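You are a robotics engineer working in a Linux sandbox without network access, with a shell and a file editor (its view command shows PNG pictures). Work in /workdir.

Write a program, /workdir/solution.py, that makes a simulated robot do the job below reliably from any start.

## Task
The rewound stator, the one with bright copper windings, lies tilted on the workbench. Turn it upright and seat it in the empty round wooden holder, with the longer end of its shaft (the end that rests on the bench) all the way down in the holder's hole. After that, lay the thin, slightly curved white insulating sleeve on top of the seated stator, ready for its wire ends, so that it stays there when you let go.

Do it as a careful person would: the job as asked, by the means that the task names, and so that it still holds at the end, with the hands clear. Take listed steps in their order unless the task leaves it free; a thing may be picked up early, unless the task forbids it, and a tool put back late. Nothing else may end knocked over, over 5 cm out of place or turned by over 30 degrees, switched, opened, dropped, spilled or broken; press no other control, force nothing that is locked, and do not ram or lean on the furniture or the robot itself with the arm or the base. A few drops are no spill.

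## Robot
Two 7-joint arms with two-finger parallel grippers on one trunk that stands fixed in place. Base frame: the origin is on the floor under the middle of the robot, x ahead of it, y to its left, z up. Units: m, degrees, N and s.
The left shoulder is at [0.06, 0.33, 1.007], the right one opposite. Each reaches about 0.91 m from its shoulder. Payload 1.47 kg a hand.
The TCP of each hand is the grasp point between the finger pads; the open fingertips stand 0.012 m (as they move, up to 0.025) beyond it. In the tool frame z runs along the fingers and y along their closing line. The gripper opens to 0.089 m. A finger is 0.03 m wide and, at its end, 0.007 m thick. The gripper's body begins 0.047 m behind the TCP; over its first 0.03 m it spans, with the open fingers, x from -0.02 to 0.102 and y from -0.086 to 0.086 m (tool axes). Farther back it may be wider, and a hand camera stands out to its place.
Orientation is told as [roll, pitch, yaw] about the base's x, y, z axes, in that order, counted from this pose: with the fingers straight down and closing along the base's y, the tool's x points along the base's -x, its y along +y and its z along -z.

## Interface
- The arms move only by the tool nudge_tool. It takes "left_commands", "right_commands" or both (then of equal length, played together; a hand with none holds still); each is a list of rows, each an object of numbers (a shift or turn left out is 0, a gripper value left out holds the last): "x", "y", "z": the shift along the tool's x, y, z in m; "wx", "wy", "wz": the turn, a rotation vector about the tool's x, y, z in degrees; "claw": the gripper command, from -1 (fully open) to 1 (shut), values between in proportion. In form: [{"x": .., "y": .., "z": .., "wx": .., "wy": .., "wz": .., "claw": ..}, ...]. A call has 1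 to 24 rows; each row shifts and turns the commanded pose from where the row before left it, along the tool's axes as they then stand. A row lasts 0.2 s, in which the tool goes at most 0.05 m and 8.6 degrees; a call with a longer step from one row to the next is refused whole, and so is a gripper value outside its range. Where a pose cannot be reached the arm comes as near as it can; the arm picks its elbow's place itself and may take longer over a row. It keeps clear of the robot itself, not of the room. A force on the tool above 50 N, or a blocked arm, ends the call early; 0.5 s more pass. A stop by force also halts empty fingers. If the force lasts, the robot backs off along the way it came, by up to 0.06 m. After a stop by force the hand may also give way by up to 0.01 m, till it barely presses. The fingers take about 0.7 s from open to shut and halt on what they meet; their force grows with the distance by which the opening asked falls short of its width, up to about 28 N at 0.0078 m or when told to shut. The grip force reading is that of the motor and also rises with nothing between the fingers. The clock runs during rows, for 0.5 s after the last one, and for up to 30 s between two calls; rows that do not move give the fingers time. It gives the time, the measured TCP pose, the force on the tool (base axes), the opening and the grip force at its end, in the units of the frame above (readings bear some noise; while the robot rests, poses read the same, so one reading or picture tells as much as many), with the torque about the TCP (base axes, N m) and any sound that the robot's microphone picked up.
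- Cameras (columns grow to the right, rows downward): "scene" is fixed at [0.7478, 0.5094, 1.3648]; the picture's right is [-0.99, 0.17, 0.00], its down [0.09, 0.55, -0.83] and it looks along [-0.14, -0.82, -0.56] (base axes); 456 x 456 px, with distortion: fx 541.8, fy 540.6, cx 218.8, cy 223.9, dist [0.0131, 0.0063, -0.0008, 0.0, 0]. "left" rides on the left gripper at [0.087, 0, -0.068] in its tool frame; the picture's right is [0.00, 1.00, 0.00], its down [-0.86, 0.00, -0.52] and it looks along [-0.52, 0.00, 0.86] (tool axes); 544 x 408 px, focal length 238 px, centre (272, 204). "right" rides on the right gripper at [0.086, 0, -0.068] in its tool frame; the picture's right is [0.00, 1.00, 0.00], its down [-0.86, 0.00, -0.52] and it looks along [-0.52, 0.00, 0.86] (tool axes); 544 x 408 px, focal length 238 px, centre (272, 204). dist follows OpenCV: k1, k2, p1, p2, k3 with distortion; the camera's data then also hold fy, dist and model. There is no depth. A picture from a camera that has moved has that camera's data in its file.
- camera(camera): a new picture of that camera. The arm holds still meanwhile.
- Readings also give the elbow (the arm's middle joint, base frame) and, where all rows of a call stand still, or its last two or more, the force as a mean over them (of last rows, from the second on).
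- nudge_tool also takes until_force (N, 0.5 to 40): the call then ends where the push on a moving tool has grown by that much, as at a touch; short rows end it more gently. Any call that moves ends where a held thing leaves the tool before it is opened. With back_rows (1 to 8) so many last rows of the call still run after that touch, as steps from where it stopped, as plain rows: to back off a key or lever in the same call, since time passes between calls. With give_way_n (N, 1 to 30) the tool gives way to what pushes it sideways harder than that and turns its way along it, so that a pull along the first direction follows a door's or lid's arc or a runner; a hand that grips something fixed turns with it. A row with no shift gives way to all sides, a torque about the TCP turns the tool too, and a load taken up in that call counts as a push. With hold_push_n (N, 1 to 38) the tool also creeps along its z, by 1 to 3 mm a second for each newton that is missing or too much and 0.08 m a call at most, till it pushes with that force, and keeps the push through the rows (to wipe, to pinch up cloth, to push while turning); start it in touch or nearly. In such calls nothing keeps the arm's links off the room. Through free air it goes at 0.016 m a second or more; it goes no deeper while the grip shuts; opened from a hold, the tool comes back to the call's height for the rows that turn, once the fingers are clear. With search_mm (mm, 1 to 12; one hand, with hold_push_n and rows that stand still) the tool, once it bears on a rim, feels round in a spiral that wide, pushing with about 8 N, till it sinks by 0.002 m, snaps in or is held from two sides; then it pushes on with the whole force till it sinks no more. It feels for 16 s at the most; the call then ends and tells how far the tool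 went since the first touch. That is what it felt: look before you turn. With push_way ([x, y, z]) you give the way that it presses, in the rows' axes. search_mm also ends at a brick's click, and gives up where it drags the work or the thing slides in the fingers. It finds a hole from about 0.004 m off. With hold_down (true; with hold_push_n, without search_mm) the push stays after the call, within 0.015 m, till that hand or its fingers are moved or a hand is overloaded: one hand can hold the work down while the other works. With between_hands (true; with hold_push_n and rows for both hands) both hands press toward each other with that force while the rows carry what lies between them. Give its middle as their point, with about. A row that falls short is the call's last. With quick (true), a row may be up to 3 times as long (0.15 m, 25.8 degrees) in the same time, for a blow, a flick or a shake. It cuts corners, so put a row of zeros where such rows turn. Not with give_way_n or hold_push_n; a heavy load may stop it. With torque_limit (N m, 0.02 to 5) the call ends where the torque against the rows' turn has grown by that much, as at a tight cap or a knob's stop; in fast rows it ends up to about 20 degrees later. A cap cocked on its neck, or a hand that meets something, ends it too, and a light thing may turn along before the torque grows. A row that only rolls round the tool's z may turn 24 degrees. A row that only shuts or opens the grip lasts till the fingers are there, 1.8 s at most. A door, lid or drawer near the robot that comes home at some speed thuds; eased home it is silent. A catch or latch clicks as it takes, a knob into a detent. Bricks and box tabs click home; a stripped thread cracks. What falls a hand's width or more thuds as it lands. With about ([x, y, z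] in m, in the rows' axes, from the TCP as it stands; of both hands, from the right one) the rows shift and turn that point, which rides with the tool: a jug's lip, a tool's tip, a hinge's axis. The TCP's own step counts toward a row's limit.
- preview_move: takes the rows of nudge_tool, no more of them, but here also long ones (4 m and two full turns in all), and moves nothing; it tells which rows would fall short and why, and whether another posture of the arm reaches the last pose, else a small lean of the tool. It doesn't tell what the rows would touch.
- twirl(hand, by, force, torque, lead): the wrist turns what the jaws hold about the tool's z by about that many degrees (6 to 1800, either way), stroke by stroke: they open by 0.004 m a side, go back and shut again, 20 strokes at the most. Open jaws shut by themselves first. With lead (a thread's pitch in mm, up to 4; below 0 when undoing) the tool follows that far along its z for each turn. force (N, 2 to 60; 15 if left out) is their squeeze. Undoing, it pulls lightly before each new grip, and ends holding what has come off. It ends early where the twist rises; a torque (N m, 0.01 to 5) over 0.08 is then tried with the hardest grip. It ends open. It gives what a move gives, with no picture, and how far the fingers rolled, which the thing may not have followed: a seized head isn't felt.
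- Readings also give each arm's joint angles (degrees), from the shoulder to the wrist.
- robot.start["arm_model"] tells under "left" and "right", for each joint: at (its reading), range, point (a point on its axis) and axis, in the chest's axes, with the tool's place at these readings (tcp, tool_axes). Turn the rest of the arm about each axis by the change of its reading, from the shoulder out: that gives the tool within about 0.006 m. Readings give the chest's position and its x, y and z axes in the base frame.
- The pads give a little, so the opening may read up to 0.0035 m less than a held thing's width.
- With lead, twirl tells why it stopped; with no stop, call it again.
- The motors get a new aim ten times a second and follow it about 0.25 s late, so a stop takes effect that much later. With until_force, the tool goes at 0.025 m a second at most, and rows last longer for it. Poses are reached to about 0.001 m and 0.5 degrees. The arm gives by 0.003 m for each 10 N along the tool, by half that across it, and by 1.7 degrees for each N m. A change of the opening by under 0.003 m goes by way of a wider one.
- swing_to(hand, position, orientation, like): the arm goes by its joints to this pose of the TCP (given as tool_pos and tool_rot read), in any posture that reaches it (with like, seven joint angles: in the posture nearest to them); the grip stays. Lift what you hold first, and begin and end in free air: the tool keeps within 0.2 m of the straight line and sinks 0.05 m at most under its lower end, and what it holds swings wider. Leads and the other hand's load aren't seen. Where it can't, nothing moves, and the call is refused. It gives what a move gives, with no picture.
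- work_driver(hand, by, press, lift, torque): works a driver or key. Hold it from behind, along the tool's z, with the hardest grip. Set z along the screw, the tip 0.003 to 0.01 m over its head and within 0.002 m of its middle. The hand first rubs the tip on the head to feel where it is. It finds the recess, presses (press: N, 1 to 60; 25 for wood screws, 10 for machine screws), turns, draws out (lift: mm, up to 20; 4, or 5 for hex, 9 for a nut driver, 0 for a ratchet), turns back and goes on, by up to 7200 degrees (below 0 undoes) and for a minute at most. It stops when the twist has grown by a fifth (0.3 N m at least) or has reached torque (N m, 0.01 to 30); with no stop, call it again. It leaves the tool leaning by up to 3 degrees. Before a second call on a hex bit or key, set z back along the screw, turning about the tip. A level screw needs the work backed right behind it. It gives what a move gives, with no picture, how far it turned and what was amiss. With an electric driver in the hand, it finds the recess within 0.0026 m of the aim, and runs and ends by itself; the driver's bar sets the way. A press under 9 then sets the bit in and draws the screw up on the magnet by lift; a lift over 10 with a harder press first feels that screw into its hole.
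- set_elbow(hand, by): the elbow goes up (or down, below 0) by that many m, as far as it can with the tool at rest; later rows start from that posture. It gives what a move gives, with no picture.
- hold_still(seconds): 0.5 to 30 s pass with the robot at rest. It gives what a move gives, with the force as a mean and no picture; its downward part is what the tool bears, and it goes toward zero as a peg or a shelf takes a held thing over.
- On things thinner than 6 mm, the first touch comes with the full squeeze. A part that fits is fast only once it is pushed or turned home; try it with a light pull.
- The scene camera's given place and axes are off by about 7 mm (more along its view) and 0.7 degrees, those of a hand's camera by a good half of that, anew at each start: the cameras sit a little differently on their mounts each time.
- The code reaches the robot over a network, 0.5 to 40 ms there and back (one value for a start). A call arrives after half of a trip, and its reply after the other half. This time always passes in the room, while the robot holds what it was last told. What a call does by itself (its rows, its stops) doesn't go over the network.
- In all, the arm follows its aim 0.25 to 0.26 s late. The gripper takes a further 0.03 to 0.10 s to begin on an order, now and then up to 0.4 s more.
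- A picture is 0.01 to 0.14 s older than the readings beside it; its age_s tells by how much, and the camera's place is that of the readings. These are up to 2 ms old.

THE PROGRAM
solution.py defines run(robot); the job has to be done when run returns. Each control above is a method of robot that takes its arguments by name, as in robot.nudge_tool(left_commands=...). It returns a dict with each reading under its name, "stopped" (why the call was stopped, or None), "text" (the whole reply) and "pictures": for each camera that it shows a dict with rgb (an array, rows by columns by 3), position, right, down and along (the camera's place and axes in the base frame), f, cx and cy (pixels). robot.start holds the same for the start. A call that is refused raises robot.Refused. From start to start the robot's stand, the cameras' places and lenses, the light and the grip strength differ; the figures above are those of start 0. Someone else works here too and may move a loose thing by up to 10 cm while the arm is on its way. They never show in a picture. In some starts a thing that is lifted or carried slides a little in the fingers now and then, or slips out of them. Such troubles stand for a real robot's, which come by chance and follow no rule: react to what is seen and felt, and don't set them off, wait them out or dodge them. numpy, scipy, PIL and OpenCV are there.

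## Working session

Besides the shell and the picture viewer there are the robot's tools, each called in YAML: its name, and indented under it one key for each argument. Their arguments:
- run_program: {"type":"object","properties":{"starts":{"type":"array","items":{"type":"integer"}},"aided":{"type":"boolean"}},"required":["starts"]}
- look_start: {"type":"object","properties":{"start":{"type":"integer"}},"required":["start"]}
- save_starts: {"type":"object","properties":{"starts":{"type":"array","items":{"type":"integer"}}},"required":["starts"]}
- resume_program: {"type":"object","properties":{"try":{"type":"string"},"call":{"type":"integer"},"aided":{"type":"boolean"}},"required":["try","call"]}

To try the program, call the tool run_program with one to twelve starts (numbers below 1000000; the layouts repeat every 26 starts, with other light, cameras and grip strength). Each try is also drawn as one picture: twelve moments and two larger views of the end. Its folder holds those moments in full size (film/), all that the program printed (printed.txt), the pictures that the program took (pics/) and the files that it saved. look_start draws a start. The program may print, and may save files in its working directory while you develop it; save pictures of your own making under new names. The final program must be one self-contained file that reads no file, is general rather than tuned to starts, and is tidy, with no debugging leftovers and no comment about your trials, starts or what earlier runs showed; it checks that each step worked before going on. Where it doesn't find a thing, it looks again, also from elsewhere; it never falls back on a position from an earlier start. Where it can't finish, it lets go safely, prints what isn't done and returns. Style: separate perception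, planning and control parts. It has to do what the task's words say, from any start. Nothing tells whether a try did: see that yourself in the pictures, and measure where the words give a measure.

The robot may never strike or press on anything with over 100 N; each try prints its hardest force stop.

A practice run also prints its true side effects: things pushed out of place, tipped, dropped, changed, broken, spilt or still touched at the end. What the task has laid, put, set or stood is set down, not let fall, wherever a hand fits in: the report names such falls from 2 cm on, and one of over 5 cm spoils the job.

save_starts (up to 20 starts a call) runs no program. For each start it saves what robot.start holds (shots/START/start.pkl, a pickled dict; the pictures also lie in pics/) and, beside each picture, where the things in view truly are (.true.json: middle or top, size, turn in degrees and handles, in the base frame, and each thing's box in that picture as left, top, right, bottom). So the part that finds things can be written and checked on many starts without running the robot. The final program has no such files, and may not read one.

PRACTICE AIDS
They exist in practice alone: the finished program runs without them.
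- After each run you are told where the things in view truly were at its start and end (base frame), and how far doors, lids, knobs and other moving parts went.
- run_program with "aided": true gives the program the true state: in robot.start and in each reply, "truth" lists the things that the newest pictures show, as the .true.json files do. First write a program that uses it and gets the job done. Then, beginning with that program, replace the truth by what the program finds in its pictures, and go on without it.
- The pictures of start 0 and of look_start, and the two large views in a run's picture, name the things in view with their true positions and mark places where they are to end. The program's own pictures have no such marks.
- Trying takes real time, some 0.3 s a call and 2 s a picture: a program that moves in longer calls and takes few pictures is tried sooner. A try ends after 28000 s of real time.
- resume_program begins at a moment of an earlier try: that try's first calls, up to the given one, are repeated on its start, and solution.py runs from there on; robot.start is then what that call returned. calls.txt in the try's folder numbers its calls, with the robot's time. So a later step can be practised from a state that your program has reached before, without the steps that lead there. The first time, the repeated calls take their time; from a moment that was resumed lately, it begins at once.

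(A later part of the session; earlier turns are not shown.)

```bash
cd /workdir; ls; ls dev runs | head -100; cat dev/base.py; cat dev/e8.py
```

```text
dev
pics
runs
shots
solution.py
start0
view
dev:
base.py
brief.py
e1.py
e2.py
e3.py
e4.py
e5.py
e6.py
e7.py
e8.py
overview.py
reach.py
sheet.py
vis.py
z2.py
z3.py
z4.py
zoom.py

runs:
003_start0
004_start0
005_start0
006_start0
007_start0
008_start0
009_start0
010_start1
010_start10
010_start2
010_start3
010_start4
010_start5
010_start6
010_start7
010_start8
010_start9
011_start4
012_start4
import numpy as np, cv2, pickle, time, os
from scipy.spatial.transform import Rotation as Rot
from scipy.optimize import least_squares

DOWN = np.diag([-1.0, 1.0, -1.0])
def unit(v):
    v = np.asarray(v, float); return v / np.linalg.norm(v)
def rot(axis, deg):
    return Rot.from_rotvec(unit(axis) * np.radians(deg)).as_matrix()
def from_rpy(rpy):
    return Rot.from_euler('xyz', rpy, degrees=True).as_matrix() @ DOWN
def to_rpy(R):
    return Rot.from_matrix(R @ DOWN).as_euler('xyz', degrees=True)
def leaning(head, lean, spin=0):
    """camera on far/top side; tool leans outward along heading"""
    return rot([0,0,1], head) @ rot([0,1,0], -lean) @ rot([0,0,1], 180+spin) @ DOWN

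class Kin:
    def __init__(s, start, hand):
        m = start['arm_model'][hand]
        s.q0 = np.array(m['at']); s.rng = np.array(m['range'])
        C = np.array(start['chest axes']).T; c = np.array(start['chest position'])
        s.pt = np.array(m['point']) @ C.T + c
        s.ax = np.array([unit(a) for a in m['axis']]) @ C.T
        s.p0 = C @ np.array(m['tcp']) + c
        s.R0 = C @ np.array(m['tool_axes']).T
    def fk(s, q):
        R = np.eye(3); t = np.zeros(3); pts=[]; axs=[]
        for i in range(7):
            pts.append(R @ s.pt[i] + t); axs.append(R @ s.ax[i])
            Q = Rot.from_rotvec(s.ax[i] * np.radians(q[i] - s.q0[i])).as_matrix()
            t = t + R @ (s.pt[i] - Q @ s.pt[i]); R = R @ Q
        return R @ s.p0 + t, R @ s.R0, np.array(pts), np.array(axs)
    def ik(s, p, R, q):
        q = np.array(q, float)
        for it in range(100):
            pp, RR, pts, axs = s.fk(q)
            e = np.r_[p - pp, 0.25 * Rot.from_matrix(R @ RR.T).as_rotvec()]
            if np.linalg.norm(e) < 2e-4: break
            J = np.vstack([np.cross(axs, pp - pts).T, 0.25 * axs.T])
            dq = np.degrees(J.T @ np.linalg.solve(J @ J.T + 1e-4 * np.eye(6), e))
            q = np.clip(q + dq * min(1, 10 / np.abs(dq).max()), s.rng[:,0] + 3, s.rng[:,1] - 3)
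        return q, np.linalg.norm(e)

class Arm:
    def __init__(s, robot, hand):
        s.r = robot; s.h = hand; s.last = robot.start
    def pose(s):
        return np.array(s.last[s.h + '_tool_pos']), from_rpy(s.last[s.h + '_tool_rot'])
    def call(s, rows, **k):
        s.last = s.r.nudge_tool(**{s.h + '_commands': rows}, **k); return s.last
    def rows(s, p, R, step=0.04, turn=7.0):
        p0, R0 = s.pose()
        w = Rot.from_matrix(R0.T @ R).as_rotvec()
        n = max(1, int(np.ceil(max(np.linalg.norm(p - p0) / step, np.degrees(np.linalg.norm(w)) / turn))))
        out = []
        for i in range(n):
            Ri = R0 @ Rot.from_rotvec(w * i / n).as_matrix()
            d = Ri.T @ (p - p0) / n; wd = np.degrees(w) / n
            out.append(dict(x=float(d[0]), y=float(d[1]), z=float(d[2]), wx=float(wd[0]), wy=float(wd[1]), wz=float(wd[2])))
        return out
    def move(s, p, R, step=0.04, turn=7.0, **k):
        rows = s.rows(np.array(p), R, step, turn) + ([] if k else [{}, {}])
        for i in range(0, len(rows), 24):
            r = s.call(rows[i:i+24], **k)
            if r['stopped']: break
        return r
    def swing(s, p, R, like=None):
        k = {} if like is None else dict(like=[float(x) for x in like])
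        s.last = s.r.swing_to(hand=s.h, position=[float(x) for x in p], orientation=[float(x) for x in to_rpy(R)], **k); return s.last
    def grip(s, c):
        return s.call([dict(claw=c)])
CAM = np.array([0.086, 0, -0.068]); ALONG = unit([-0.517, 0, 0.856])
def view_pose(target, R, dist):
    return np.array(target) - dist * R @ ALONG - R @ CAM
def short(r):
    return ' | '.join(l for l in r['text'].split('\n') if not l.startswith(('left_', 'chest')))
def follow(A, poses, pad=1, **k):
    p0, R0 = A.pose(); rows = []
    for p, R in poses:
        d = R0.T @ (p - p0); w = np.degrees(Rot.from_matrix(R0.T @ R).as_rotvec())
        rows.append(dict(x=float(d[0]), y=float(d[1]), z=float(d[2]), wx=float(w[0]), wy=float(w[1]), wz=float(w[2]))); p0, R0 = p, R
    rows += [{}] * pad
    for i in range(0, len(rows), 24):
        r = A.call(rows[i:i+24], **k)
        if r['stopped']: break
    return r
def run(robot):
    log = []; out = open('out.txt', 'w')
    try: go(robot, log, out)
    finally: pickle.dump((robot.start, log), open('log.pkl', 'wb')); out.close()
def go(robot, log, out):
    A = Arm(robot, 'right'); K = Kin(robot.start, 'right'); L = Arm(robot, 'left'); KL = Kin(robot.start, 'left')
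    T = {}
    def upd(r):
        for t in r.get('truth', []): T[t['name']] = t
    upd(robot.start)
    def st():
        t = T['rewound stator']
        return np.array(t['centre']), rot([0,0,1], t['yaw'] - 90) @ rot([0,1,0], t['tilt']) @ [0,0,1]
    def hole(): return np.array(T['right stator holder hole']['top'])
    def show(n, r):
        upd(r); t = T['rewound stator']; p, R = A.pose()
        print(n, r['time_s'], (r['stopped'] or '')[:60], 'F', r['right_contact_force'][2], 'w', r['right_grip_width'], r['right_grip_force'], '|', t['centre'], t['yaw'], t['tilt'], '|', (1000 * R.T @ (st()[0] - p)).round(), 'H', hole()[:2], file=out)
        return r
    def snap(name, cam='right'):
        r = robot.camera(camera=cam); r['arm'] = {k: v for k, v in A.last.items() if k != 'pictures'}; upd(r); log.append((name, r))
    R = leaning(-25, 40); p = view_pose([0.72, 0.05, 0.76], R, 0.40)
    q, e = KL.ik(p, R, [20, 30, 0, 100, 0, 40, 10]); print(q, e, file=out)
    L.swing(p, R, q); L.call([dict(claw=0.8)]); snap('l1', 'left')
    R = leaning(-65, 80); C = hole() + rot([0,0,1], 115) @ [0.24, 0, 0.204]; p = C - R @ CAM
    r = L.move(p, R); print(r['left_tool_pos'], p, r['left_joint angles'], r['stopped'], file=out); snap('l2', 'left')
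    R = leaning(15, 31); p = view_pose([0.70, -0.2, 0.76], R, 0.45)
    q, e = K.ik(p, R, [10, 40, 0, 120, 0, 60, 10])
    show('swing', A.swing(p, R, q)); A.call([{}]); snap('s1')
    for n, R, d in [('s3', leaning(10, 60), 0.28), ('s2', leaning(10, 30, 60), 0.3)]:
        A.move(view_pose((st()[0] + hole()) / 2, R, d), R); snap(n)
    R = leaning(12, 31); A.move(view_pose(hole() + [0, 0, 0.044], R, 0.2), R); snap('h')
    for i in range(3):
        c, a = st(); head = np.degrees(np.arctan2(a[1], a[0]))
        R = leaning(head, 31); show('top', A.move(view_pose(c, R, 0.21), R)); snap('top')
        if np.linalg.norm(st()[0] - c) > 0.003: continue
        R = leaning(head, 28); g = c + 0.0535 * a + R[:, 2] * -0.006
        show('pre', A.move(g - 0.05 * R[:, 2], R)); snap('pre')
        if np.linalg.norm(st()[0] - c) < 0.003: break
    A.move(g, R, step=0.015); show('at', A.move(g, R)); snap('at')
    show('grip', A.grip(1)); snap('grip'); snap('grip_l', 'left')
    def lost(): return A.last['right_grip_width'] < 0.008
    def after():
        A.call([{}] * 10); show('lost', A.last); snap('lost'); snap('lost_l', 'left')
        p, R = A.pose(); A.move(p + [0,0,0.08], R); A.grip(-1)
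        R = leaning(10, 31); show('look', A.move(view_pose(hole() + [0,-0.06,0.04], R, 0.3), R)); snap('lostlook')
    c, a = st(); p, R = A.pose(); tip = c - 0.061 * a
    w = np.cross(a, [0, 0, 1]); ang = np.degrees(np.arcsin(np.linalg.norm(w))); poses = []
    for k in range(1, 21):
        f = k / 20; Q = rot([0,0,1], 20 * f * f) @ rot(w, ang * f); u = np.clip((f - 0.4) / 0.6, 0, 1)
        t = tip + [0.05 * u * u, 0, 0]; t[2] = 0.76 + 0.006 * np.sin(np.radians(ang * (1 - f))) + 0.008 * u
        poses.append((t + Q @ (p - tip), Q @ R))
    show('turn', follow(A, poses[:10], 0))
    if lost(): return after()
    show('turn', follow(A, poses[10:]))
    if lost(): return after()
    snap('turn'); snap('turn_l', 'left')
    p, R = A.pose()
    show('up', A.move(p + [0, 0, 0.058], R, step=0.012))
    if lost(): return after()
    c, a = st(); p, R = A.pose(); tip = c - 0.061 * a
    show('over', A.move(p + hole() + [0, 0, 0.060] - tip, R, step=0.015)); snap('over'); snap('over_l', 'left')
    if lost(): return after()
    for off in [(0,0),(0,-1.3),(1.3,0),(0,1.3),(-1.3,0),(-1.5,-1.5),(1.5,-1.5),(1.5,1.5),(-1.5,1.5)]:
        c, a = st(); p, R = A.pose(); tip = c - 0.061 * a
        A.move(p + hole() + [off[0]/1000, off[1]/1000, 0.048] - tip, R, step=0.015); snap('hover'); snap('hover_l', 'left')
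        if lost(): return after()
        p, R = A.pose()
        show('down', A.move(p - [0, 0, 0.06], R, step=0.004, until_force=6)); snap('down_l', 'left')
        if st()[0][2] < 0.83: break
    show('open', A.grip(0)); snap('open_l', 'left')
    p, R = A.pose()
    A.move(p + [-0.01,0,0.05], R, step=0.015)
    R = leaning(8, 31); show('look', A.move(view_pose(hole() + [0,0,0.085], R, 0.2), R)); A.grip(-1); snap('look')
```

```bash
cd /workdir; cat dev/vis.py; cat dev/sheet.py
```

```text
import sys; sys.path.insert(0,'dev')
from base import *
class View:
    def __init__(s, pic, mount=np.zeros(6)):
        s.pic = pic; s.rgb = pic['rgb']; s.f = pic['f']; s.c = np.array([pic['cx'], pic['cy']]) - 0.5
        s.set(mount)
    def set(s, mount):
        U, _, Vt = np.linalg.svd(np.array([s.pic['right'], s.pic['down'], s.pic['along']]).T)
        A = U @ Vt
        s.pos = np.array(s.pic['position']) + A @ mount[:3]
        s.R = A @ Rot.from_rotvec(mount[3:]).as_matrix()
    def project(s, P):
        d = (P - s.pos) @ s.R
        return s.c + s.f * d[..., :2] / np.maximum(d[..., 2:], 1e-4)
    def rays(s, uv):
        n = (np.asarray(uv, float) - s.c) / s.f
        return np.concatenate([n, np.ones_like(n[..., :1])], -1) @ s.R.T
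    def on_level(s, uv, z):
        r = s.rays(uv); return s.pos + r * ((z - s.pos[2]) / r[..., 2:])
def load(d):
    st, log = pickle.load(open(d + '/log.pkl', 'rb')); return st, log
def truth(r, name):
    for t in r['truth']:
        if t['name'] == name: return t
def free_mask(shape):
    m = np.full(shape[:2], 255, np.uint8)
    cv2.fillPoly(m, [np.array([[0,408],[0,365],[60,325],[150,232],[195,232],[200,370],[344,370],[349,232],[394,232],[484,325],[544,365],[544,408]])], 0)
    return m
def features(v):
    g = cv2.cvtColor(v.rgb, cv2.COLOR_RGB2GRAY)
    k, d = cv2.SIFT_create(2500, contrastThreshold=0.015, enable_precise_upscale=True).detectAndCompute(g, free_mask(g.shape))
    d = np.sqrt(d / d.sum(1, keepdims=True))
    keep = np.array([x.size for x in k]) < 9
    return np.array([x.pt for x in k])[keep], d[keep]
def epi(a, b, ua, ub):
    ra, rb = a.rays(ua), b.rays(ub); t = b.pos - a.pos
    na, nb = np.cross(t, rb), np.cross(t, ra)
    return a.f * np.sum(ra * na, -1) / np.sqrt(np.sum((na @ a.R[:, :2]) ** 2, -1) + np.sum((nb @ b.R[:, :2]) ** 2, -1))
def calibrate(views, verbose=False):
    F = [features(v) for v in views]; pairs = []
    for i in range(len(views)):
        for j in range(i):
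            m = [(a.queryIdx, a.trainIdx) for a, b in cv2.BFMatcher().knnMatch(F[i][1], F[j][1], k=2) if a.distance < 0.8 * b.distance]
            m = np.array(m); ua, ub = F[i][0][m[:, 0]], F[j][0][m[:, 1]]
            ok = np.abs(epi(views[i], views[j], ua, ub)) < 15
            pairs.append((views[i], views[j], ua[ok], ub[ok]))
    S = np.array([0.004] * 3 + [0.007] * 3)
    def res(x):
        for v in views: v.set(x * S)
        return np.concatenate([epi(*p) for p in pairs] + [0.3 * x])
    x = np.zeros(6)
    for fs in (3, 1, 0.4):
        o = least_squares(res, x, loss='cauchy', f_scale=fs); x = o.x
    r = res(x)
    if verbose: print([len(p[2]) for p in pairs], 'med', np.median(np.abs(r)).round(3), 'sd', (np.sqrt(np.diag(np.linalg.inv(o.jac.T @ o.jac))) * S * 0.3 * 1000).round(2))
    return x * S
def hole_px(v, H):
    uv = v.project(H); r = int(0.011 * v.f / np.linalg.norm(H - v.pos)) 
    g = np.arange(-0.012, 0.0121, 0.0002); X, Y = np.meshgrid(g, g)
    P = H + np.stack([X, Y, 0 * X], -1); uv = v.project(P).astype(np.float32)
    im = cv2.remap(v.rgb[..., 0].astype(np.float32), uv[..., 0], uv[..., 1], cv2.INTER_CUBIC)
    th = np.linspace(0, 2 * np.pi, 48, endpoint=False); rr = np.arange(0.004, 0.0105, 0.0001); pts = []
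    for t in th:
        q = np.stack([np.cos(t) * rr, np.sin(t) * rr], -1); pq = ((q + 0.012) / 0.0002).astype(np.float32)
        pr = cv2.remap(im, pq[None, :, 0], pq[None, :, 1], cv2.INTER_LINEAR)[0]
        from scipy.ndimage import gaussian_filter1d
        pts.append(q[np.argmax(gaussian_filter1d(pr, 4, order=1))])
    pts = np.array(pts)
    o = least_squares(lambda x: 1000 * (np.linalg.norm(pts - x[:2], axis=1) - x[2]), [0, 0, 0.0075], loss='cauchy', f_scale=0.2)
    return 1000 * o.x
if __name__ == '__main__':
    np.set_printoptions(suppress=True, linewidth=200)
    for s in range(1, 11):
        st, log = load(f'runs/010_start{s}'); L = {}
        for n, r in log: L.setdefault(n, r)
        V = {n: View(L[n]['pictures']['right']) for n in ['s1', 's2', 's3', 's4', 'h', 'top', 'pre']}
        t = time.time(); m = calibrate([V[n] for n in ['s1', 's2', 's3', 's4', 'h', 'top']], s < 3)
        for v in V.values(): v.set(m)
        H = np.array(truth(L['h'], 'right stator holder hole')['top']); H[2] = 0.81
        print(s, (m * 1000).round(1), round(time.time() - t, 1), [hole_px(V[n], H).round(1).tolist() for n in ['s2', 's3', 's4', 'h', 'top', 'pre']])
import sys, cv2, numpy as np, glob
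def sheet(ims, cols, out, scale=1):
    h=max(i.shape[0] for i in ims); w=max(i.shape[1] for i in ims)
    ims=[cv2.copyMakeBorder(i,0,h-i.shape[0],0,w-i.shape[1],0) for i in ims]
    while len(ims)%cols: ims.append(np.zeros_like(ims[0]))
    g=np.vstack([np.hstack(ims[r:r+cols]) for r in range(0,len(ims),cols)])
    cv2.imwrite(out,cv2.resize(g,None,fx=scale,fy=scale,interpolation=cv2.INTER_CUBIC if scale>1 else cv2.INTER_AREA))
if __name__=='__main__':
    fs=sys.argv[3:]
    ims=[cv2.imread(f) for f in fs]
    for i,f in zip(ims,fs): cv2.putText(i,f.split('/')[-1],(3,14),0,0.45,(0,255,255),1)
    sheet(ims,int(sys.argv[1]),'view/sheet.png',float(sys.argv[2]))
```

run_program:
  starts: [2,3,5,9,11,13]
  aided: true

```text
start 2: the program ran to its end; ended at 52 s after 48 calls; force stops 0; side effects: none; picture: runs/013_start2/film.png
truly, at the start (base frame, m): rewound stator middle [0.718, -0.234, 0.799], turned 98.0 degrees; right stator holder hole top [0.725, -0.11, 0.766], turned -90.0 degrees; curved glass sleeve middle [0.689, -0.001, 0.762]; paper press lever middle [0.756, 0.15, 0.813], turned to -0.0 degrees (shut 0.0, open 31.0); slot paper middle [0.712, 0.151, 0.76], turned -2.0 degrees; green screwdriver middle [0.739, -0.378, 0.768], turned 43.0 degrees; slot paper middle [0.741, 0.058, 0.76], turned -122.0 degrees; combination pliers middle [0.738, -0.425, 0.768], turned -98.0 degrees; wooden stator holder middle [0.725, -0.11, 0.785], turned -90.0 degrees; slot paper middle [0.772, 0.094, 0.76], turned -102.0 degrees; slot paper middle [0.776, 0.089, 0.761], turned -102.0 degrees; slot paper press middle [0.791, 0.157, 0.793], turned -90.0 degrees; taped mixer shell middle [0.73, 0.301, 0.805], turned -90.0 degrees; combination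 pliers handle middle [0.751, -0.451, 0.768], turned to -0.0 degrees (shut -1.0, open 28.0); steel screw middle [0.784, -0.026, 0.762], turned 154.0 degrees; small rubber foot middle [0.791, -0.021, 0.764], turned -90.0 degrees
truly, at the end (base frame, m): rewound stator middle [0.725, -0.111, 0.827], turned 118.0 degrees; right stator holder hole top [0.725, -0.11, 0.766], turned -90.0 degrees; curved glass sleeve middle [0.689, -0.001, 0.762]; right stator wire end middle [0.693, -0.099, 0.859]; left stator wire end middle [0.717, -0.144, 0.859]; slot paper middle [0.741, 0.058, 0.76], turned -122.0 degrees; paper press lever middle [0.756, 0.15, 0.813], turned to -0.0 degrees (shut 0.0, open 31.0); slot paper middle [0.712, 0.151, 0.76], turned -2.0 degrees; rusty screw middle [0.756, 0.116, 0.762], turned -30.0 degrees; slot paper middle [0.772, 0.094, 0.76], turned -102.0 degrees; slot paper middle [0.776, 0.089, 0.761], turned -102.0 degrees; wooden stator holder middle [0.725, -0.11, 0.785], turned -90.0 degrees; slot paper press middle [0.791, 0.157, 0.793], turned -90.0 degrees; steel screw middle [0.784, -0.026, 0.762], turned 154.0 degrees; small rubber foot middle [0.791, -0.021, 0.764], turned -90.0 degrees; steel screw middle [0.784, -0.036, 0.762], turned -172.0 degrees
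truly, parts that move: paper press lever turns from 0 (shut) to 31 (open) degrees: -0 at the start, -0 to -0 on the way, -0 at the end; combination pliers handle turns from -1 (shut) to 28 (open) degrees: -0 at the start, -0 to -0 on the way, -0 at the end; red wire stripper handle turns from 10 (shut) to -14 (open) degrees: 0 at the start, 0 to 0 on the way, 0 at the end; fan stand spindle turns from 0 (shut) to 360 (open) degrees: -0 at the start, -0 to -0 on the way, -0 at the end; speed switch stem turns from 0 (shut) to 135 (open) degrees: 0 at the start, 0 to 0 on the way, 0 at the end

start 3: the program ran to its end; ended at 51 s after 43 calls; force stops 0; side effects: none; picture: runs/013_start3/film.png
truly, at the start (base frame, m): rewound stator middle [0.768, -0.284, 0.799], turned 98.0 degrees; right stator holder hole top [0.775, -0.16, 0.766], turned -90.0 degrees; curved glass sleeve middle [0.739, -0.051, 0.762]
truly, at the end (base frame, m): rewound stator middle [0.777, -0.159, 0.827], turned 118.0 degrees; right stator holder hole top [0.776, -0.159, 0.766], turned -90.0 degrees; curved glass sleeve middle [0.739, -0.051, 0.762]; right stator wire end middle [0.744, -0.147, 0.859]; left stator wire end middle [0.768, -0.192, 0.859]; slot paper middle [0.791, 0.008, 0.76], turned -122.0 degrees; paper press lever middle [0.806, 0.1, 0.813], turned to -0.0 degrees (shut 0.0, open 31.0); slot paper middle [0.762, 0.101, 0.76], turned -2.0 degrees; rusty screw middle [0.806, 0.066, 0.762], turned -30.0 degrees; slot paper middle [0.822, 0.044, 0.76], turned -102.0 degrees; slot paper middle [0.826, 0.039, 0.761], turned -102.0 degrees; wooden stator holder middle [0.776, -0.159, 0.785], turned -90.0 degrees; slot paper press middle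 [0.841, 0.107, 0.793], turned -90.0 degrees; steel screw middle [0.834, -0.076, 0.762], turned 154.0 degrees; small rubber foot middle [0.841, -0.071, 0.764], turned -90.0 degrees; steel screw middle [0.834, -0.086, 0.762], turned -172.0 degrees
truly, parts that move: paper press lever turns from 0 (shut) to 31 (open) degrees: -0 at the start, -0 to -0 on the way, -0 at the end; red wire stripper handle turns from 10 (shut) to -14 (open) degrees: 0 at the start, 0 to 0 on the way, 0 at the end; green long-nose pliers handle turns from 2 (shut) to -22 (open) degrees: -0 at the start, -0 to -0 on the way, -0 at the end; fan stand spindle turns from 0 (shut) to 360 (open) degrees: -0 at the start, -0 to -0 on the way, -0 at the end; speed switch stem turns from 0 (shut) to 135 (open) degrees: 0 at the start, 0 to 0 on the way, 0 at the end

start 5: the program ran to its end; ended at 49 s after 43 calls; force stops 0; side effects: none; picture: runs/013_start5/film.png
truly, at the start (base frame, m): rewound stator middle [0.718, -0.234, 0.799], turned 98.0 degrees; right stator holder hole top [0.725, -0.11, 0.766], turned -90.0 degrees; curved glass sleeve middle [0.689, -0.001, 0.762]
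truly, at the end (base frame, m): rewound stator middle [0.726, -0.109, 0.827], turned 117.0 degrees; right stator holder hole top [0.726, -0.11, 0.766], turned -90.0 degrees; curved glass sleeve middle [0.689, -0.001, 0.762]; right stator wire end middle [0.693, -0.097, 0.859]; left stator wire end middle [0.717, -0.143, 0.859]; slot paper middle [0.741, 0.058, 0.76], turned -122.0 degrees; paper press lever middle [0.756, 0.15, 0.813], turned to -0.0 degrees (shut 0.0, open 31.0); slot paper middle [0.712, 0.151, 0.76], turned -2.0 degrees; rusty screw middle [0.756, 0.116, 0.762], turned -30.0 degrees; slot paper middle [0.772, 0.094, 0.76], turned -102.0 degrees; slot paper middle [0.776, 0.089, 0.761], turned -102.0 degrees; wooden stator holder middle [0.726, -0.11, 0.785], turned -90.0 degrees; slot paper press middle [0.791, 0.157, 0.793], turned -90.0 degrees; steel screw middle [0.784, -0.026, 0.762], turned 154.0 degrees; small rubber foot middle [0.791, -0.021, 0.764], turned -90.0 degrees; steel screw middle [0.784, -0.036, 0.762], turned -172.0 degrees
truly, parts that move: paper press lever turns from 0 (shut) to 31 (open) degrees: -0 at the start, -0 to -0 on the way, -0 at the end; red wire stripper handle turns from 10 (shut) to -14 (open) degrees: 0 at the start, 0 to 0 on the way, 0 at the end; green long-nose pliers handle turns from 2 (shut) to -22 (open) degrees: -0 at the start, -0 to -0 on the way, -0 at the end; fan stand spindle turns from 0 (shut) to 360 (open) degrees: -0 at the start, -0 to -0 on the way, -0 at the end; speed switch stem turns from 0 (shut) to 135 (open) degrees: 0 at the start, 0 to 0 on the way, 0 at the end

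start 9: the program ran to its end; ended at 50 s after 43 calls; force stops 0; side effects: none; picture: runs/013_start9/film.png
truly, at the start (base frame, m): rewound stator middle [0.768, -0.284, 0.799], turned 98.0 degrees; right stator holder hole top [0.775, -0.16, 0.766], turned -90.0 degrees; curved glass sleeve middle [0.739, -0.051, 0.762]
truly, at the end (base frame, m): rewound stator middle [0.776, -0.16, 0.827], turned 117.0 degrees; right stator holder hole top [0.775, -0.16, 0.766], turned -90.0 degrees; curved glass sleeve middle [0.739, -0.051, 0.762]; right stator wire end middle [0.744, -0.148, 0.859]; left stator wire end middle [0.767, -0.194, 0.859]; slot paper middle [0.791, 0.008, 0.76], turned -122.0 degrees; paper press lever middle [0.806, 0.1, 0.813], turned to -0.0 degrees (shut 0.0, open 31.0); slot paper middle [0.762, 0.101, 0.76], turned -2.0 degrees; rusty screw middle [0.806, 0.066, 0.762], turned -30.0 degrees; slot paper middle [0.822, 0.044, 0.76], turned -102.0 degrees; slot paper middle [0.826, 0.039, 0.761], turned -102.0 degrees; wooden stator holder middle [0.775, -0.16, 0.785], turned -90.0 degrees; slot paper press middle [0.841, 0.107, 0.793], turned -90.0 degrees; steel screw middle [0.834, -0.076, 0.762], turned 154.0 degrees; small rubber foot middle [0.841, -0.071, 0.764], turned -90.0 degrees; steel screw middle [0.834, -0.086, 0.762], turned -172.0 degrees
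truly, parts that move: paper press lever turns from 0 (shut) to 31 (open) degrees: -0 at the start, -0 to -0 on the way, -0 at the end; red wire stripper handle turns from 10 (shut) to -14 (open) degrees: 0 at the start, 0 to 0 on the way, 0 at the end; green long-nose pliers handle turns from 2 (shut) to -22 (open) degrees: -0 at the start, -0 to -0 on the way, -0 at the end; fan stand spindle turns from 0 (shut) to 360 (open) degrees: -0 at the start, -0 to -0 on the way, -0 at the end; speed switch stem turns from 0 (shut) to 135 (open) degrees: 0 at the start, 0 to 0 on the way, 0 at the end

start 11: the program ran to its end; ended at 36 s after 32 calls; force stops 0; side effects: none; picture: runs/013_start11/film.png
truly, at the start (base frame, m): rewound stator middle [0.718, -0.234, 0.799], turned 98.0 degrees; right stator holder hole top [0.725, -0.11, 0.766], turned -90.0 degrees; curved glass sleeve middle [0.689, -0.001, 0.762]; paper press lever middle [0.756, 0.15, 0.813], turned to -0.0 degrees (shut 0.0, open 31.0); slot paper middle [0.712, 0.151, 0.76], turned -2.0 degrees; taped mixer shell middle [0.73, 0.301, 0.805], turned -90.0 degrees; green screwdriver middle [0.739, -0.378, 0.768], turned 43.0 degrees; slot paper middle [0.741, 0.058, 0.76], turned -122.0 degrees; slot paper press middle [0.791, 0.157, 0.793], turned -90.0 degrees; combination pliers middle [0.738, -0.425, 0.768], turned -98.0 degrees; slot paper middle [0.772, 0.094, 0.76], turned -102.0 degrees; red wire stripper middle [0.759, 0.22, 0.765], turned -142.0 degrees; wooden stator holder middle [0.725, -0.11, 0.785], turned -90.0 degrees; slot paper middle [0.776, 0.089, 0.761], turned -102.0 degrees; red wire stripper handle middle [0.78, 0.209, 0.764], turned to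 0.0 degrees (shut 10.0, open -14.0)
truly, at the end (base frame, m): rewound stator middle [0.718, -0.234, 0.799], turned 98.0 degrees; right stator holder hole top [0.725, -0.11, 0.766], turned -90.0 degrees; curved glass sleeve middle [0.689, -0.001, 0.762]; slot paper middle [0.741, 0.058, 0.76], turned -122.0 degrees; paper press lever middle [0.756, 0.15, 0.813], turned to -0.0 degrees (shut 0.0, open 31.0); slot paper middle [0.712, 0.151, 0.76], turned -2.0 degrees; rusty screw middle [0.756, 0.116, 0.762], turned -30.0 degrees; slot paper middle [0.772, 0.094, 0.76], turned -102.0 degrees; slot paper middle [0.776, 0.089, 0.761], turned -102.0 degrees; slot paper press middle [0.791, 0.157, 0.793], turned -90.0 degrees; steel screw middle [0.784, -0.026, 0.762], turned 154.0 degrees; small rubber foot middle [0.791, -0.021, 0.764], turned -90.0 degrees; steel screw middle [0.784, -0.036, 0.762], turned -172.0 degrees; slot paper middle [0.804, -0.001, 0.76], turned -52.0 degrees; wooden stator holder middle [0.725, -0.11, 0.785], turned -90.0 degrees; yellow tape roll middle [0.84, 0.064, 0.788], turned -90.0 degrees
truly, parts that move: paper press lever turns from 0 (shut) to 31 (open) degrees: -0 at the start, -0 to -0 on the way, -0 at the end; red wire stripper handle turns from 10 (shut) to -14 (open) degrees: 0 at the start, 0 to 0 on the way, 0 at the end; green long-nose pliers handle turns from 2 (shut) to -22 (open) degrees: -0 at the start, -0 to -0 on the way, -0 at the end; fan stand spindle turns from 0 (shut) to 360 (open) degrees: -0 at the start, -0 to -0 on the way, -0 at the end; speed switch stem turns from 0 (shut) to 135 (open) degrees: 0 at the start, 0 to 0 on the way, 0 at the end

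start 13: the program ran to its end; ended at 36 s after 32 calls; force stops 0; side effects: none; picture: runs/013_start13/film.png
truly, at the start (base frame, m): rewound stator middle [0.768, -0.234, 0.799], turned 98.0 degrees; right stator holder hole top [0.775, -0.11, 0.766], turned -90.0 degrees; curved glass sleeve middle [0.739, 0.0, 0.762]
truly, at the end (base frame, m): rewound stator middle [0.748, -0.236, 0.799], turned 100.0 degrees; right stator holder hole top [0.775, -0.11, 0.766], turned -90.0 degrees; curved glass sleeve middle [0.739, 0.0, 0.762]; slot paper middle [0.791, 0.058, 0.76], turned -122.0 degrees; paper press lever middle [0.806, 0.15, 0.813], turned to -0.0 degrees (shut 0.0, open 31.0); slot paper middle [0.762, 0.151, 0.76], turned -2.0 degrees; rusty screw middle [0.806, 0.116, 0.762], turned -30.0 degrees; slot paper middle [0.822, 0.094, 0.76], turned -102.0 degrees; slot paper middle [0.826, 0.09, 0.761], turned -102.0 degrees; slot paper press middle [0.841, 0.158, 0.793], turned -90.0 degrees; steel screw middle [0.834, -0.026, 0.762], turned 154.0 degrees; small rubber foot middle [0.841, -0.021, 0.764], turned -90.0 degrees; steel screw middle [0.834, -0.036, 0.762], turned -172.0 degrees; slot paper middle [0.854, -0.001, 0.76], turned -52.0 degrees; wooden stator holder middle [0.775, -0.11, 0.785], turned -90.0 degrees; yellow tape roll middle [0.89, 0.064, 0.788], turned -90.0 degrees
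truly, parts that move: paper press lever turns from 0 (shut) to 31 (open) degrees: -0 at the start, -0 to -0 on the way, -0 at the end; red wire stripper handle turns from 10 (shut) to -14 (open) degrees: 0 at the start, 0 to 0 on the way, 0 at the end; green long-nose pliers handle turns from 2 (shut) to -22 (open) degrees: -0 at the start, -0 to -0 on the way, -0 at the end; fan stand spindle turns from 0 (shut) to 360 (open) degrees: -0 at the start, -0 to -0 on the way, -0 at the end; speed switch stem turns from 0 (shut) to 135 (open) degrees: 0 at the start, 0 to 0 on the way, 0 at the end
```

```bash
cd /workdir; for s in 2 3 5 9 11 13; do echo == $s; cat runs/013_start$s/out.txt; done; ls runs/013_start2/pics | head -60
```

```text
== 2
[ 18.43934726   5.73491793   4.25793454 114.46786673   3.37785027
  19.86897194  -5.22027188] 6.956642271315165e-05
[0.6452, 0.0605, 0.8736] [0.64556179 0.06035579 0.87349846] [-18.6, 38.6, 32.8, 111.9, 105.3, 48.2, -154.6] None
swing 11.5  F -0.4 w 0.0891 0.1 | [0.718, -0.234, 0.799] 98.0 56 | [-120.   39.  287.] H [ 0.725 -0.11 ]
top 22.7  F -0.5 w 0.0891 0.1 | [0.718, -0.234, 0.799] 98.0 56 | [-24.   2. 112.] H [ 0.725 -0.11 ]
pre 24.1  F 0.1 w 0.0891 0.0 | [0.718, -0.234, 0.799] 98.0 56 | [-54.  -2.  61.] H [ 0.725 -0.11 ]
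at 26.9  F -0.4 w 0.0891 0.0 | [0.718, -0.234, 0.799] 98.0 56 | [-52.  -0.  12.] H [ 0.725 -0.11 ]
grip 28.3  F 0.3 w 0.0113 27.3 | [0.718, -0.234, 0.799] 98.0 56 | [-53.  -0.  12.] H [ 0.725 -0.11 ]
turn 30.8  F -4.8 w 0.0113 26.5 | [0.697, -0.234, 0.816] 103.0 30 | [-52.  -0.  11.] H [ 0.725 -0.11 ]
turn 33.7  F -7.0 w 0.0113 27.1 | [0.717, -0.242, 0.83] 118.0 2 | [-53.  -0.  11.] H [ 0.725 -0.11 ]
up 35.7  F -7.8 w 0.0113 27.0 | [0.716, -0.242, 0.888] 118.0 2 | [-53.  -1.  10.] H [ 0.725 -0.11 ]
over 38.4  F -7.3 w 0.0113 26.4 | [0.726, -0.11, 0.887] 118.0 2 | [-52.   0.  10.] H [ 0.725 -0.11 ]
down 40.8 stopped in row 4 (right hand): the force on the tool changed F -4.5 w 0.0113 26.2 | [0.728, -0.108, 0.871] 118.0 2 | [-53.  -0.  10.] H [ 0.725 -0.11 ]
down 45.7 stopped in row 16 (right hand): the force on the tool change F -3.9 w 0.0113 26.9 | [0.727, -0.11, 0.827] 118.0 1 | [-53.   0.  11.] H [ 0.725 -0.11 ]
open 46.8  F -0.3 w 0.0439 0.0 | [0.725, -0.111, 0.827] 118.0 0 | [-53.  -1.   9.] H [ 0.725 -0.11 ]
look 51.3  F -0.3 w 0.0439 0.0 | [0.725, -0.111, 0.827] 118.0 0 | [-29.   2. 124.] H [ 0.725 -0.11 ]
== 3
[ 18.42555775   5.70950447   4.26370285 114.46917036   3.40468113
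  19.88478025  -5.23996851] 6.995947973953981e-05
[0.6964, 0.0105, 0.8742] [0.69556179 0.01035579 0.87349846] [-37.6, 86.2, 80.5, 102.4, 36.9, 0.4, -125.6] None
swing 10.8  F -0.4 w 0.0889 0.1 | [0.768, -0.284, 0.799] 98.0 56 | [-90.  97. 307.] H [ 0.775 -0.16 ]
top 21.6  F 0.7 w 0.0889 0.1 | [0.768, -0.284, 0.799] 98.0 56 | [-22.  -2. 112.] H [ 0.775 -0.16 ]
pre 23.0  F 0.7 w 0.0889 0.1 | [0.768, -0.284, 0.799] 98.0 56 | [-54.   1.  61.] H [ 0.775 -0.16 ]
at 25.9  F 0.1 w 0.0889 0.0 | [0.768, -0.284, 0.799] 98.0 56 | [-53.  -0.  12.] H [ 0.775 -0.16 ]
grip 27.3  F 0.8 w 0.0117 27.8 | [0.768, -0.284, 0.799] 98.0 56 | [-53.  -0.  12.] H [ 0.775 -0.16 ]
turn 30.0  F -7.1 w 0.0117 27.9 | [0.748, -0.287, 0.817] 103.0 29 | [-53.   1.  11.] H [ 0.775 -0.16 ]
turn 33.5  F -6.9 w 0.0117 27.5 | [0.767, -0.29, 0.832] 118.0 1 | [-53.  -0.  12.] H [ 0.775 -0.16 ]
up 35.5  F -7.3 w 0.0117 28.4 | [0.766, -0.289, 0.889] 118.0 1 | [-53.  -0.  11.] H [ 0.775 -0.16 ]
over 38.3  F -7.4 w 0.0117 28.3 | [0.775, -0.161, 0.886] 118.0 1 | [-53.  -1.  11.] H [ 0.775 -0.16 ]
down 43.4 stopped in row 16 (right hand): the force on the tool change F -2.6 w 0.0117 27.9 | [0.778, -0.159, 0.827] 118.0 1 | [-53.   0.  12.] H [ 0.776 -0.159]
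open 45.3  F 0.5 w 0.0439 0.0 | [0.777, -0.159, 0.827] 118.0 0 | [-52.   1.  11.] H [ 0.776 -0.159]
look 50.0  F 0.2 w 0.0439 0.0 | [0.777, -0.159, 0.827] 118.0 0 | [-30.   0. 124.] H [ 0.776 -0.159]
== 5
[ 18.45227736   5.66816324   4.2462512  114.46191063   3.3769286
  19.93795964  -5.21102071] 7.021742119835169e-05
[0.6457, 0.0595, 0.873] [0.64556179 0.06035579 0.87349846] [-10.0, 35.8, 22.6, 112.1, 108.5, 53.2, -152.8] None
swing 11.0  F -0.9 w 0.0888 0.1 | [0.718, -0.234, 0.799] 98.0 56 | [-119.   37.  288.] H [ 0.725 -0.11 ]
top 22.0  F -1.0 w 0.0888 0.0 | [0.718, -0.234, 0.799] 98.0 56 | [-22.   1. 112.] H [ 0.725 -0.11 ]
pre 23.3  F -0.4 w 0.0888 0.0 | [0.718, -0.234, 0.799] 98.0 56 | [-52.  -2.  61.] H [ 0.725 -0.11 ]
at 26.2  F 0.7 w 0.0888 0.0 | [0.718, -0.234, 0.799] 98.0 56 | [-54.   0.  13.] H [ 0.725 -0.11 ]
grip 27.6  F 0.0 w 0.0116 26.8 | [0.718, -0.234, 0.799] 98.0 56 | [-54.   0.  13.] H [ 0.725 -0.11 ]
turn 30.2  F -7.9 w 0.0116 27.2 | [0.697, -0.236, 0.816] 103.0 30 | [-54.   0.  11.] H [ 0.725 -0.11 ]
turn 32.9  F -8.1 w 0.0116 27.1 | [0.716, -0.241, 0.83] 117.0 2 | [-55.  -1.  11.] H [ 0.725 -0.11 ]
up 34.9  F -6.9 w 0.0116 26.8 | [0.717, -0.242, 0.888] 117.0 2 | [-55.  -0.  12.] H [ 0.725 -0.11 ]
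over 37.6  F -7.4 w 0.0116 27.0 | [0.725, -0.109, 0.888] 117.0 2 | [-54.   0.  11.] H [ 0.725 -0.11 ]
down 42.5 stopped in row 16 (right hand): the force on the tool change F -5.1 w 0.0116 27.2 | [0.728, -0.109, 0.827] 117.0 2 | [-54.   1.  11.] H [ 0.726 -0.11 ]
open 43.7  F -0.3 w 0.0441 0.0 | [0.725, -0.11, 0.827] 117.0 0 | [-55.   0.   8.] H [ 0.726 -0.11 ]
look 48.1  F 0.7 w 0.0441 0.1 | [0.726, -0.109, 0.827] 117.0 0 | [-30.   0. 124.] H [ 0.726 -0.11 ]
== 9
[ 18.43846542   5.74363209   4.25874851 114.42816847   3.37275106
  19.89111917  -5.20338199] 6.932094443589996e-05
[0.6951, 0.0111, 0.8741] [0.69556179 0.01035579 0.87349846] [-37.7, 85.7, 80.3, 102.5, 38.4, 0.8, -126.0] None
swing 10.6  F -0.5 w 0.0887 0.0 | [0.768, -0.284, 0.799] 98.0 56 | [-89.  98. 306.] H [ 0.775 -0.16 ]
top 21.2  F -0.9 w 0.0887 0.0 | [0.768, -0.284, 0.799] 98.0 56 | [-25.  -1. 112.] H [ 0.775 -0.16 ]
pre 22.5  F 0.0 w 0.0887 0.1 | [0.768, -0.284, 0.799] 98.0 56 | [-53.   1.  61.] H [ 0.775 -0.16 ]
at 25.4  F -0.1 w 0.0887 0.2 | [0.768, -0.284, 0.799] 98.0 56 | [-53.  -0.  12.] H [ 0.775 -0.16 ]
grip 26.7  F 0.3 w 0.0117 28.1 | [0.768, -0.284, 0.799] 98.0 56 | [-53.  -0.  12.] H [ 0.775 -0.16 ]
turn 29.3  F -7.3 w 0.0117 28.1 | [0.746, -0.285, 0.816] 103.0 29 | [-53.   0.  10.] H [ 0.775 -0.16 ]
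turn 32.8  F -7.2 w 0.0117 27.8 | [0.767, -0.292, 0.83] 118.0 2 | [-53.  -0.  11.] H [ 0.775 -0.16 ]
up 34.7  F -6.3 w 0.0117 28.0 | [0.766, -0.292, 0.89] 118.0 2 | [-53.  -0.  11.] H [ 0.775 -0.16 ]
over 37.6  F -7.9 w 0.0117 27.7 | [0.777, -0.159, 0.88] 117.0 1 | [-58.   0.  11.] H [ 0.775 -0.16 ]
down 42.2 stopped in row 15 (right hand): the force on the tool change F -3.5 w 0.0117 27.8 | [0.777, -0.159, 0.827] 117.0 1 | [-58.  -0.  11.] H [ 0.775 -0.16 ]
open 43.9  F -0.7 w 0.0441 0.0 | [0.776, -0.16, 0.827] 117.0 0 | [-57.   0.  11.] H [ 0.775 -0.16 ]
look 48.5  F -0.8 w 0.0441 0.1 | [0.776, -0.16, 0.827] 117.0 0 | [-29.   1. 125.] H [ 0.775 -0.16 ]
== 11
[ 18.43310674   5.69760291   4.26596748 114.53429034   3.3997606
  19.82941135  -5.23308063] 7.025767954539686e-05
[0.6462, 0.0604, 0.8728] [0.64556179 0.06035579 0.87349846] [-20.2, 39.3, 34.8, 111.6, 104.4, 46.7, -154.4] None
swing 10.9  F 0.1 w 0.0888 0.0 | [0.718, -0.234, 0.799] 98.0 56 | [-120.   37.  287.] H [ 0.725 -0.11 ]
top 21.8  F 0.4 w 0.0888 0.2 | [0.718, -0.234, 0.799] 98.0 56 | [-22.   1. 111.] H [ 0.725 -0.11 ]
pre 23.1  F -0.3 w 0.0888 0.0 | [0.718, -0.234, 0.799] 98.0 56 | [-53.   1.  61.] H [ 0.725 -0.11 ]
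at 24.8  F -0.3 w 0.0888 0.1 | [0.718, -0.234, 0.799] 98.0 56 | [-52.   1.  43.] H [ 0.725 -0.11 ]
grip 26.1  F -1.4 w 0.0 22.6 | [0.718, -0.234, 0.799] 98.0 56 | [-52.   1.  42.] H [ 0.725 -0.11 ]
turn 28.7  F 0.0 w 0.0 22.5 | [0.718, -0.234, 0.799] 98.0 56 | [-57.   3.  69.] H [ 0.725 -0.11 ]
lost 31.2  F -0.2 w 0.0 22.8 | [0.718, -0.234, 0.799] 98.0 56 | [-57.   3.  69.] H [ 0.725 -0.11 ]
look 35.6  F -0.2 w 0.0887 0.1 | [0.718, -0.234, 0.799] 98.0 56 | [-89.  63. 185.] H [ 0.725 -0.11 ]
== 13
[ 18.4477779    5.67790551   4.26404934 114.51497343   3.38458281
  19.863884    -5.20924984] 7.033316416920123e-05
[0.695, 0.0607, 0.8756] [0.69556179 0.06035579 0.87349846] [-41.8, 74.1, 73.2, 102.7, 59.9, 12.5, -139.3] None
swing 10.8  F 0.2 w 0.0888 0.2 | [0.768, -0.234, 0.799] 98.0 56 | [-78.  50. 313.] H [ 0.775 -0.11 ]
top 20.9  F -0.3 w 0.0888 0.0 | [0.768, -0.234, 0.799] 98.0 56 | [-19.  -0. 112.] H [ 0.775 -0.11 ]
pre 22.2  F 1.0 w 0.0888 0.1 | [0.768, -0.234, 0.799] 98.0 56 | [-53.   2.  62.] H [ 0.775 -0.11 ]
at 25.1  F 0.5 w 0.0888 0.0 | [0.768, -0.234, 0.799] 98.0 56 | [-53.  -1.  12.] H [ 0.775 -0.11 ]
grip 26.4  F 0.4 w 0.0117 27.8 | [0.768, -0.234, 0.799] 98.0 56 | [-53.  -0.  12.] H [ 0.775 -0.11 ]
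turn 29.3 stopped in row 10 (right hand): the held thing left the tool F 0.6 w 0.0 19.0 | [0.748, -0.236, 0.799] 100.0 56 | [-67.   1.  24.] H [ 0.775 -0.11 ]
lost 31.8  F -0.2 w 0.0 19.7 | [0.748, -0.236, 0.799] 100.0 56 | [-67.   1.  24.] H [ 0.775 -0.11 ]
look 36.2  F 0.0 w 0.0887 0.0 | [0.748, -0.236, 0.799] 100.0 56 | [-106.   62.  175.] H [ 0.775 -0.11 ]
000_left.json
000_left.png
000_right.json
000_right.png
000_scene.json
000_scene.png
003_left.json
003_left.png
006_left.json
006_left.png
009_right.json
009_right.png
012_right.json
012_right.png
014_right.json
014_right.png
017_right.json
017_right.png
019_right.json
019_right.png
021_right.json
021_right.png
025_right.json
025_right.png
027_right.json
027_right.png
028_left.json
028_left.png
032_right.json
032_right.png
033_left.json
033_left.png
036_right.json
036_right.png
037_left.json
037_left.png
040_right.json
040_right.png
041_left.json
041_left.png
043_left.json
043_left.png
045_right.json
045_right.png
046_left.json
046_left.png
049_left.json
049_left.png
051_left.json
051_left.png
056_right.json
056_right.png
```

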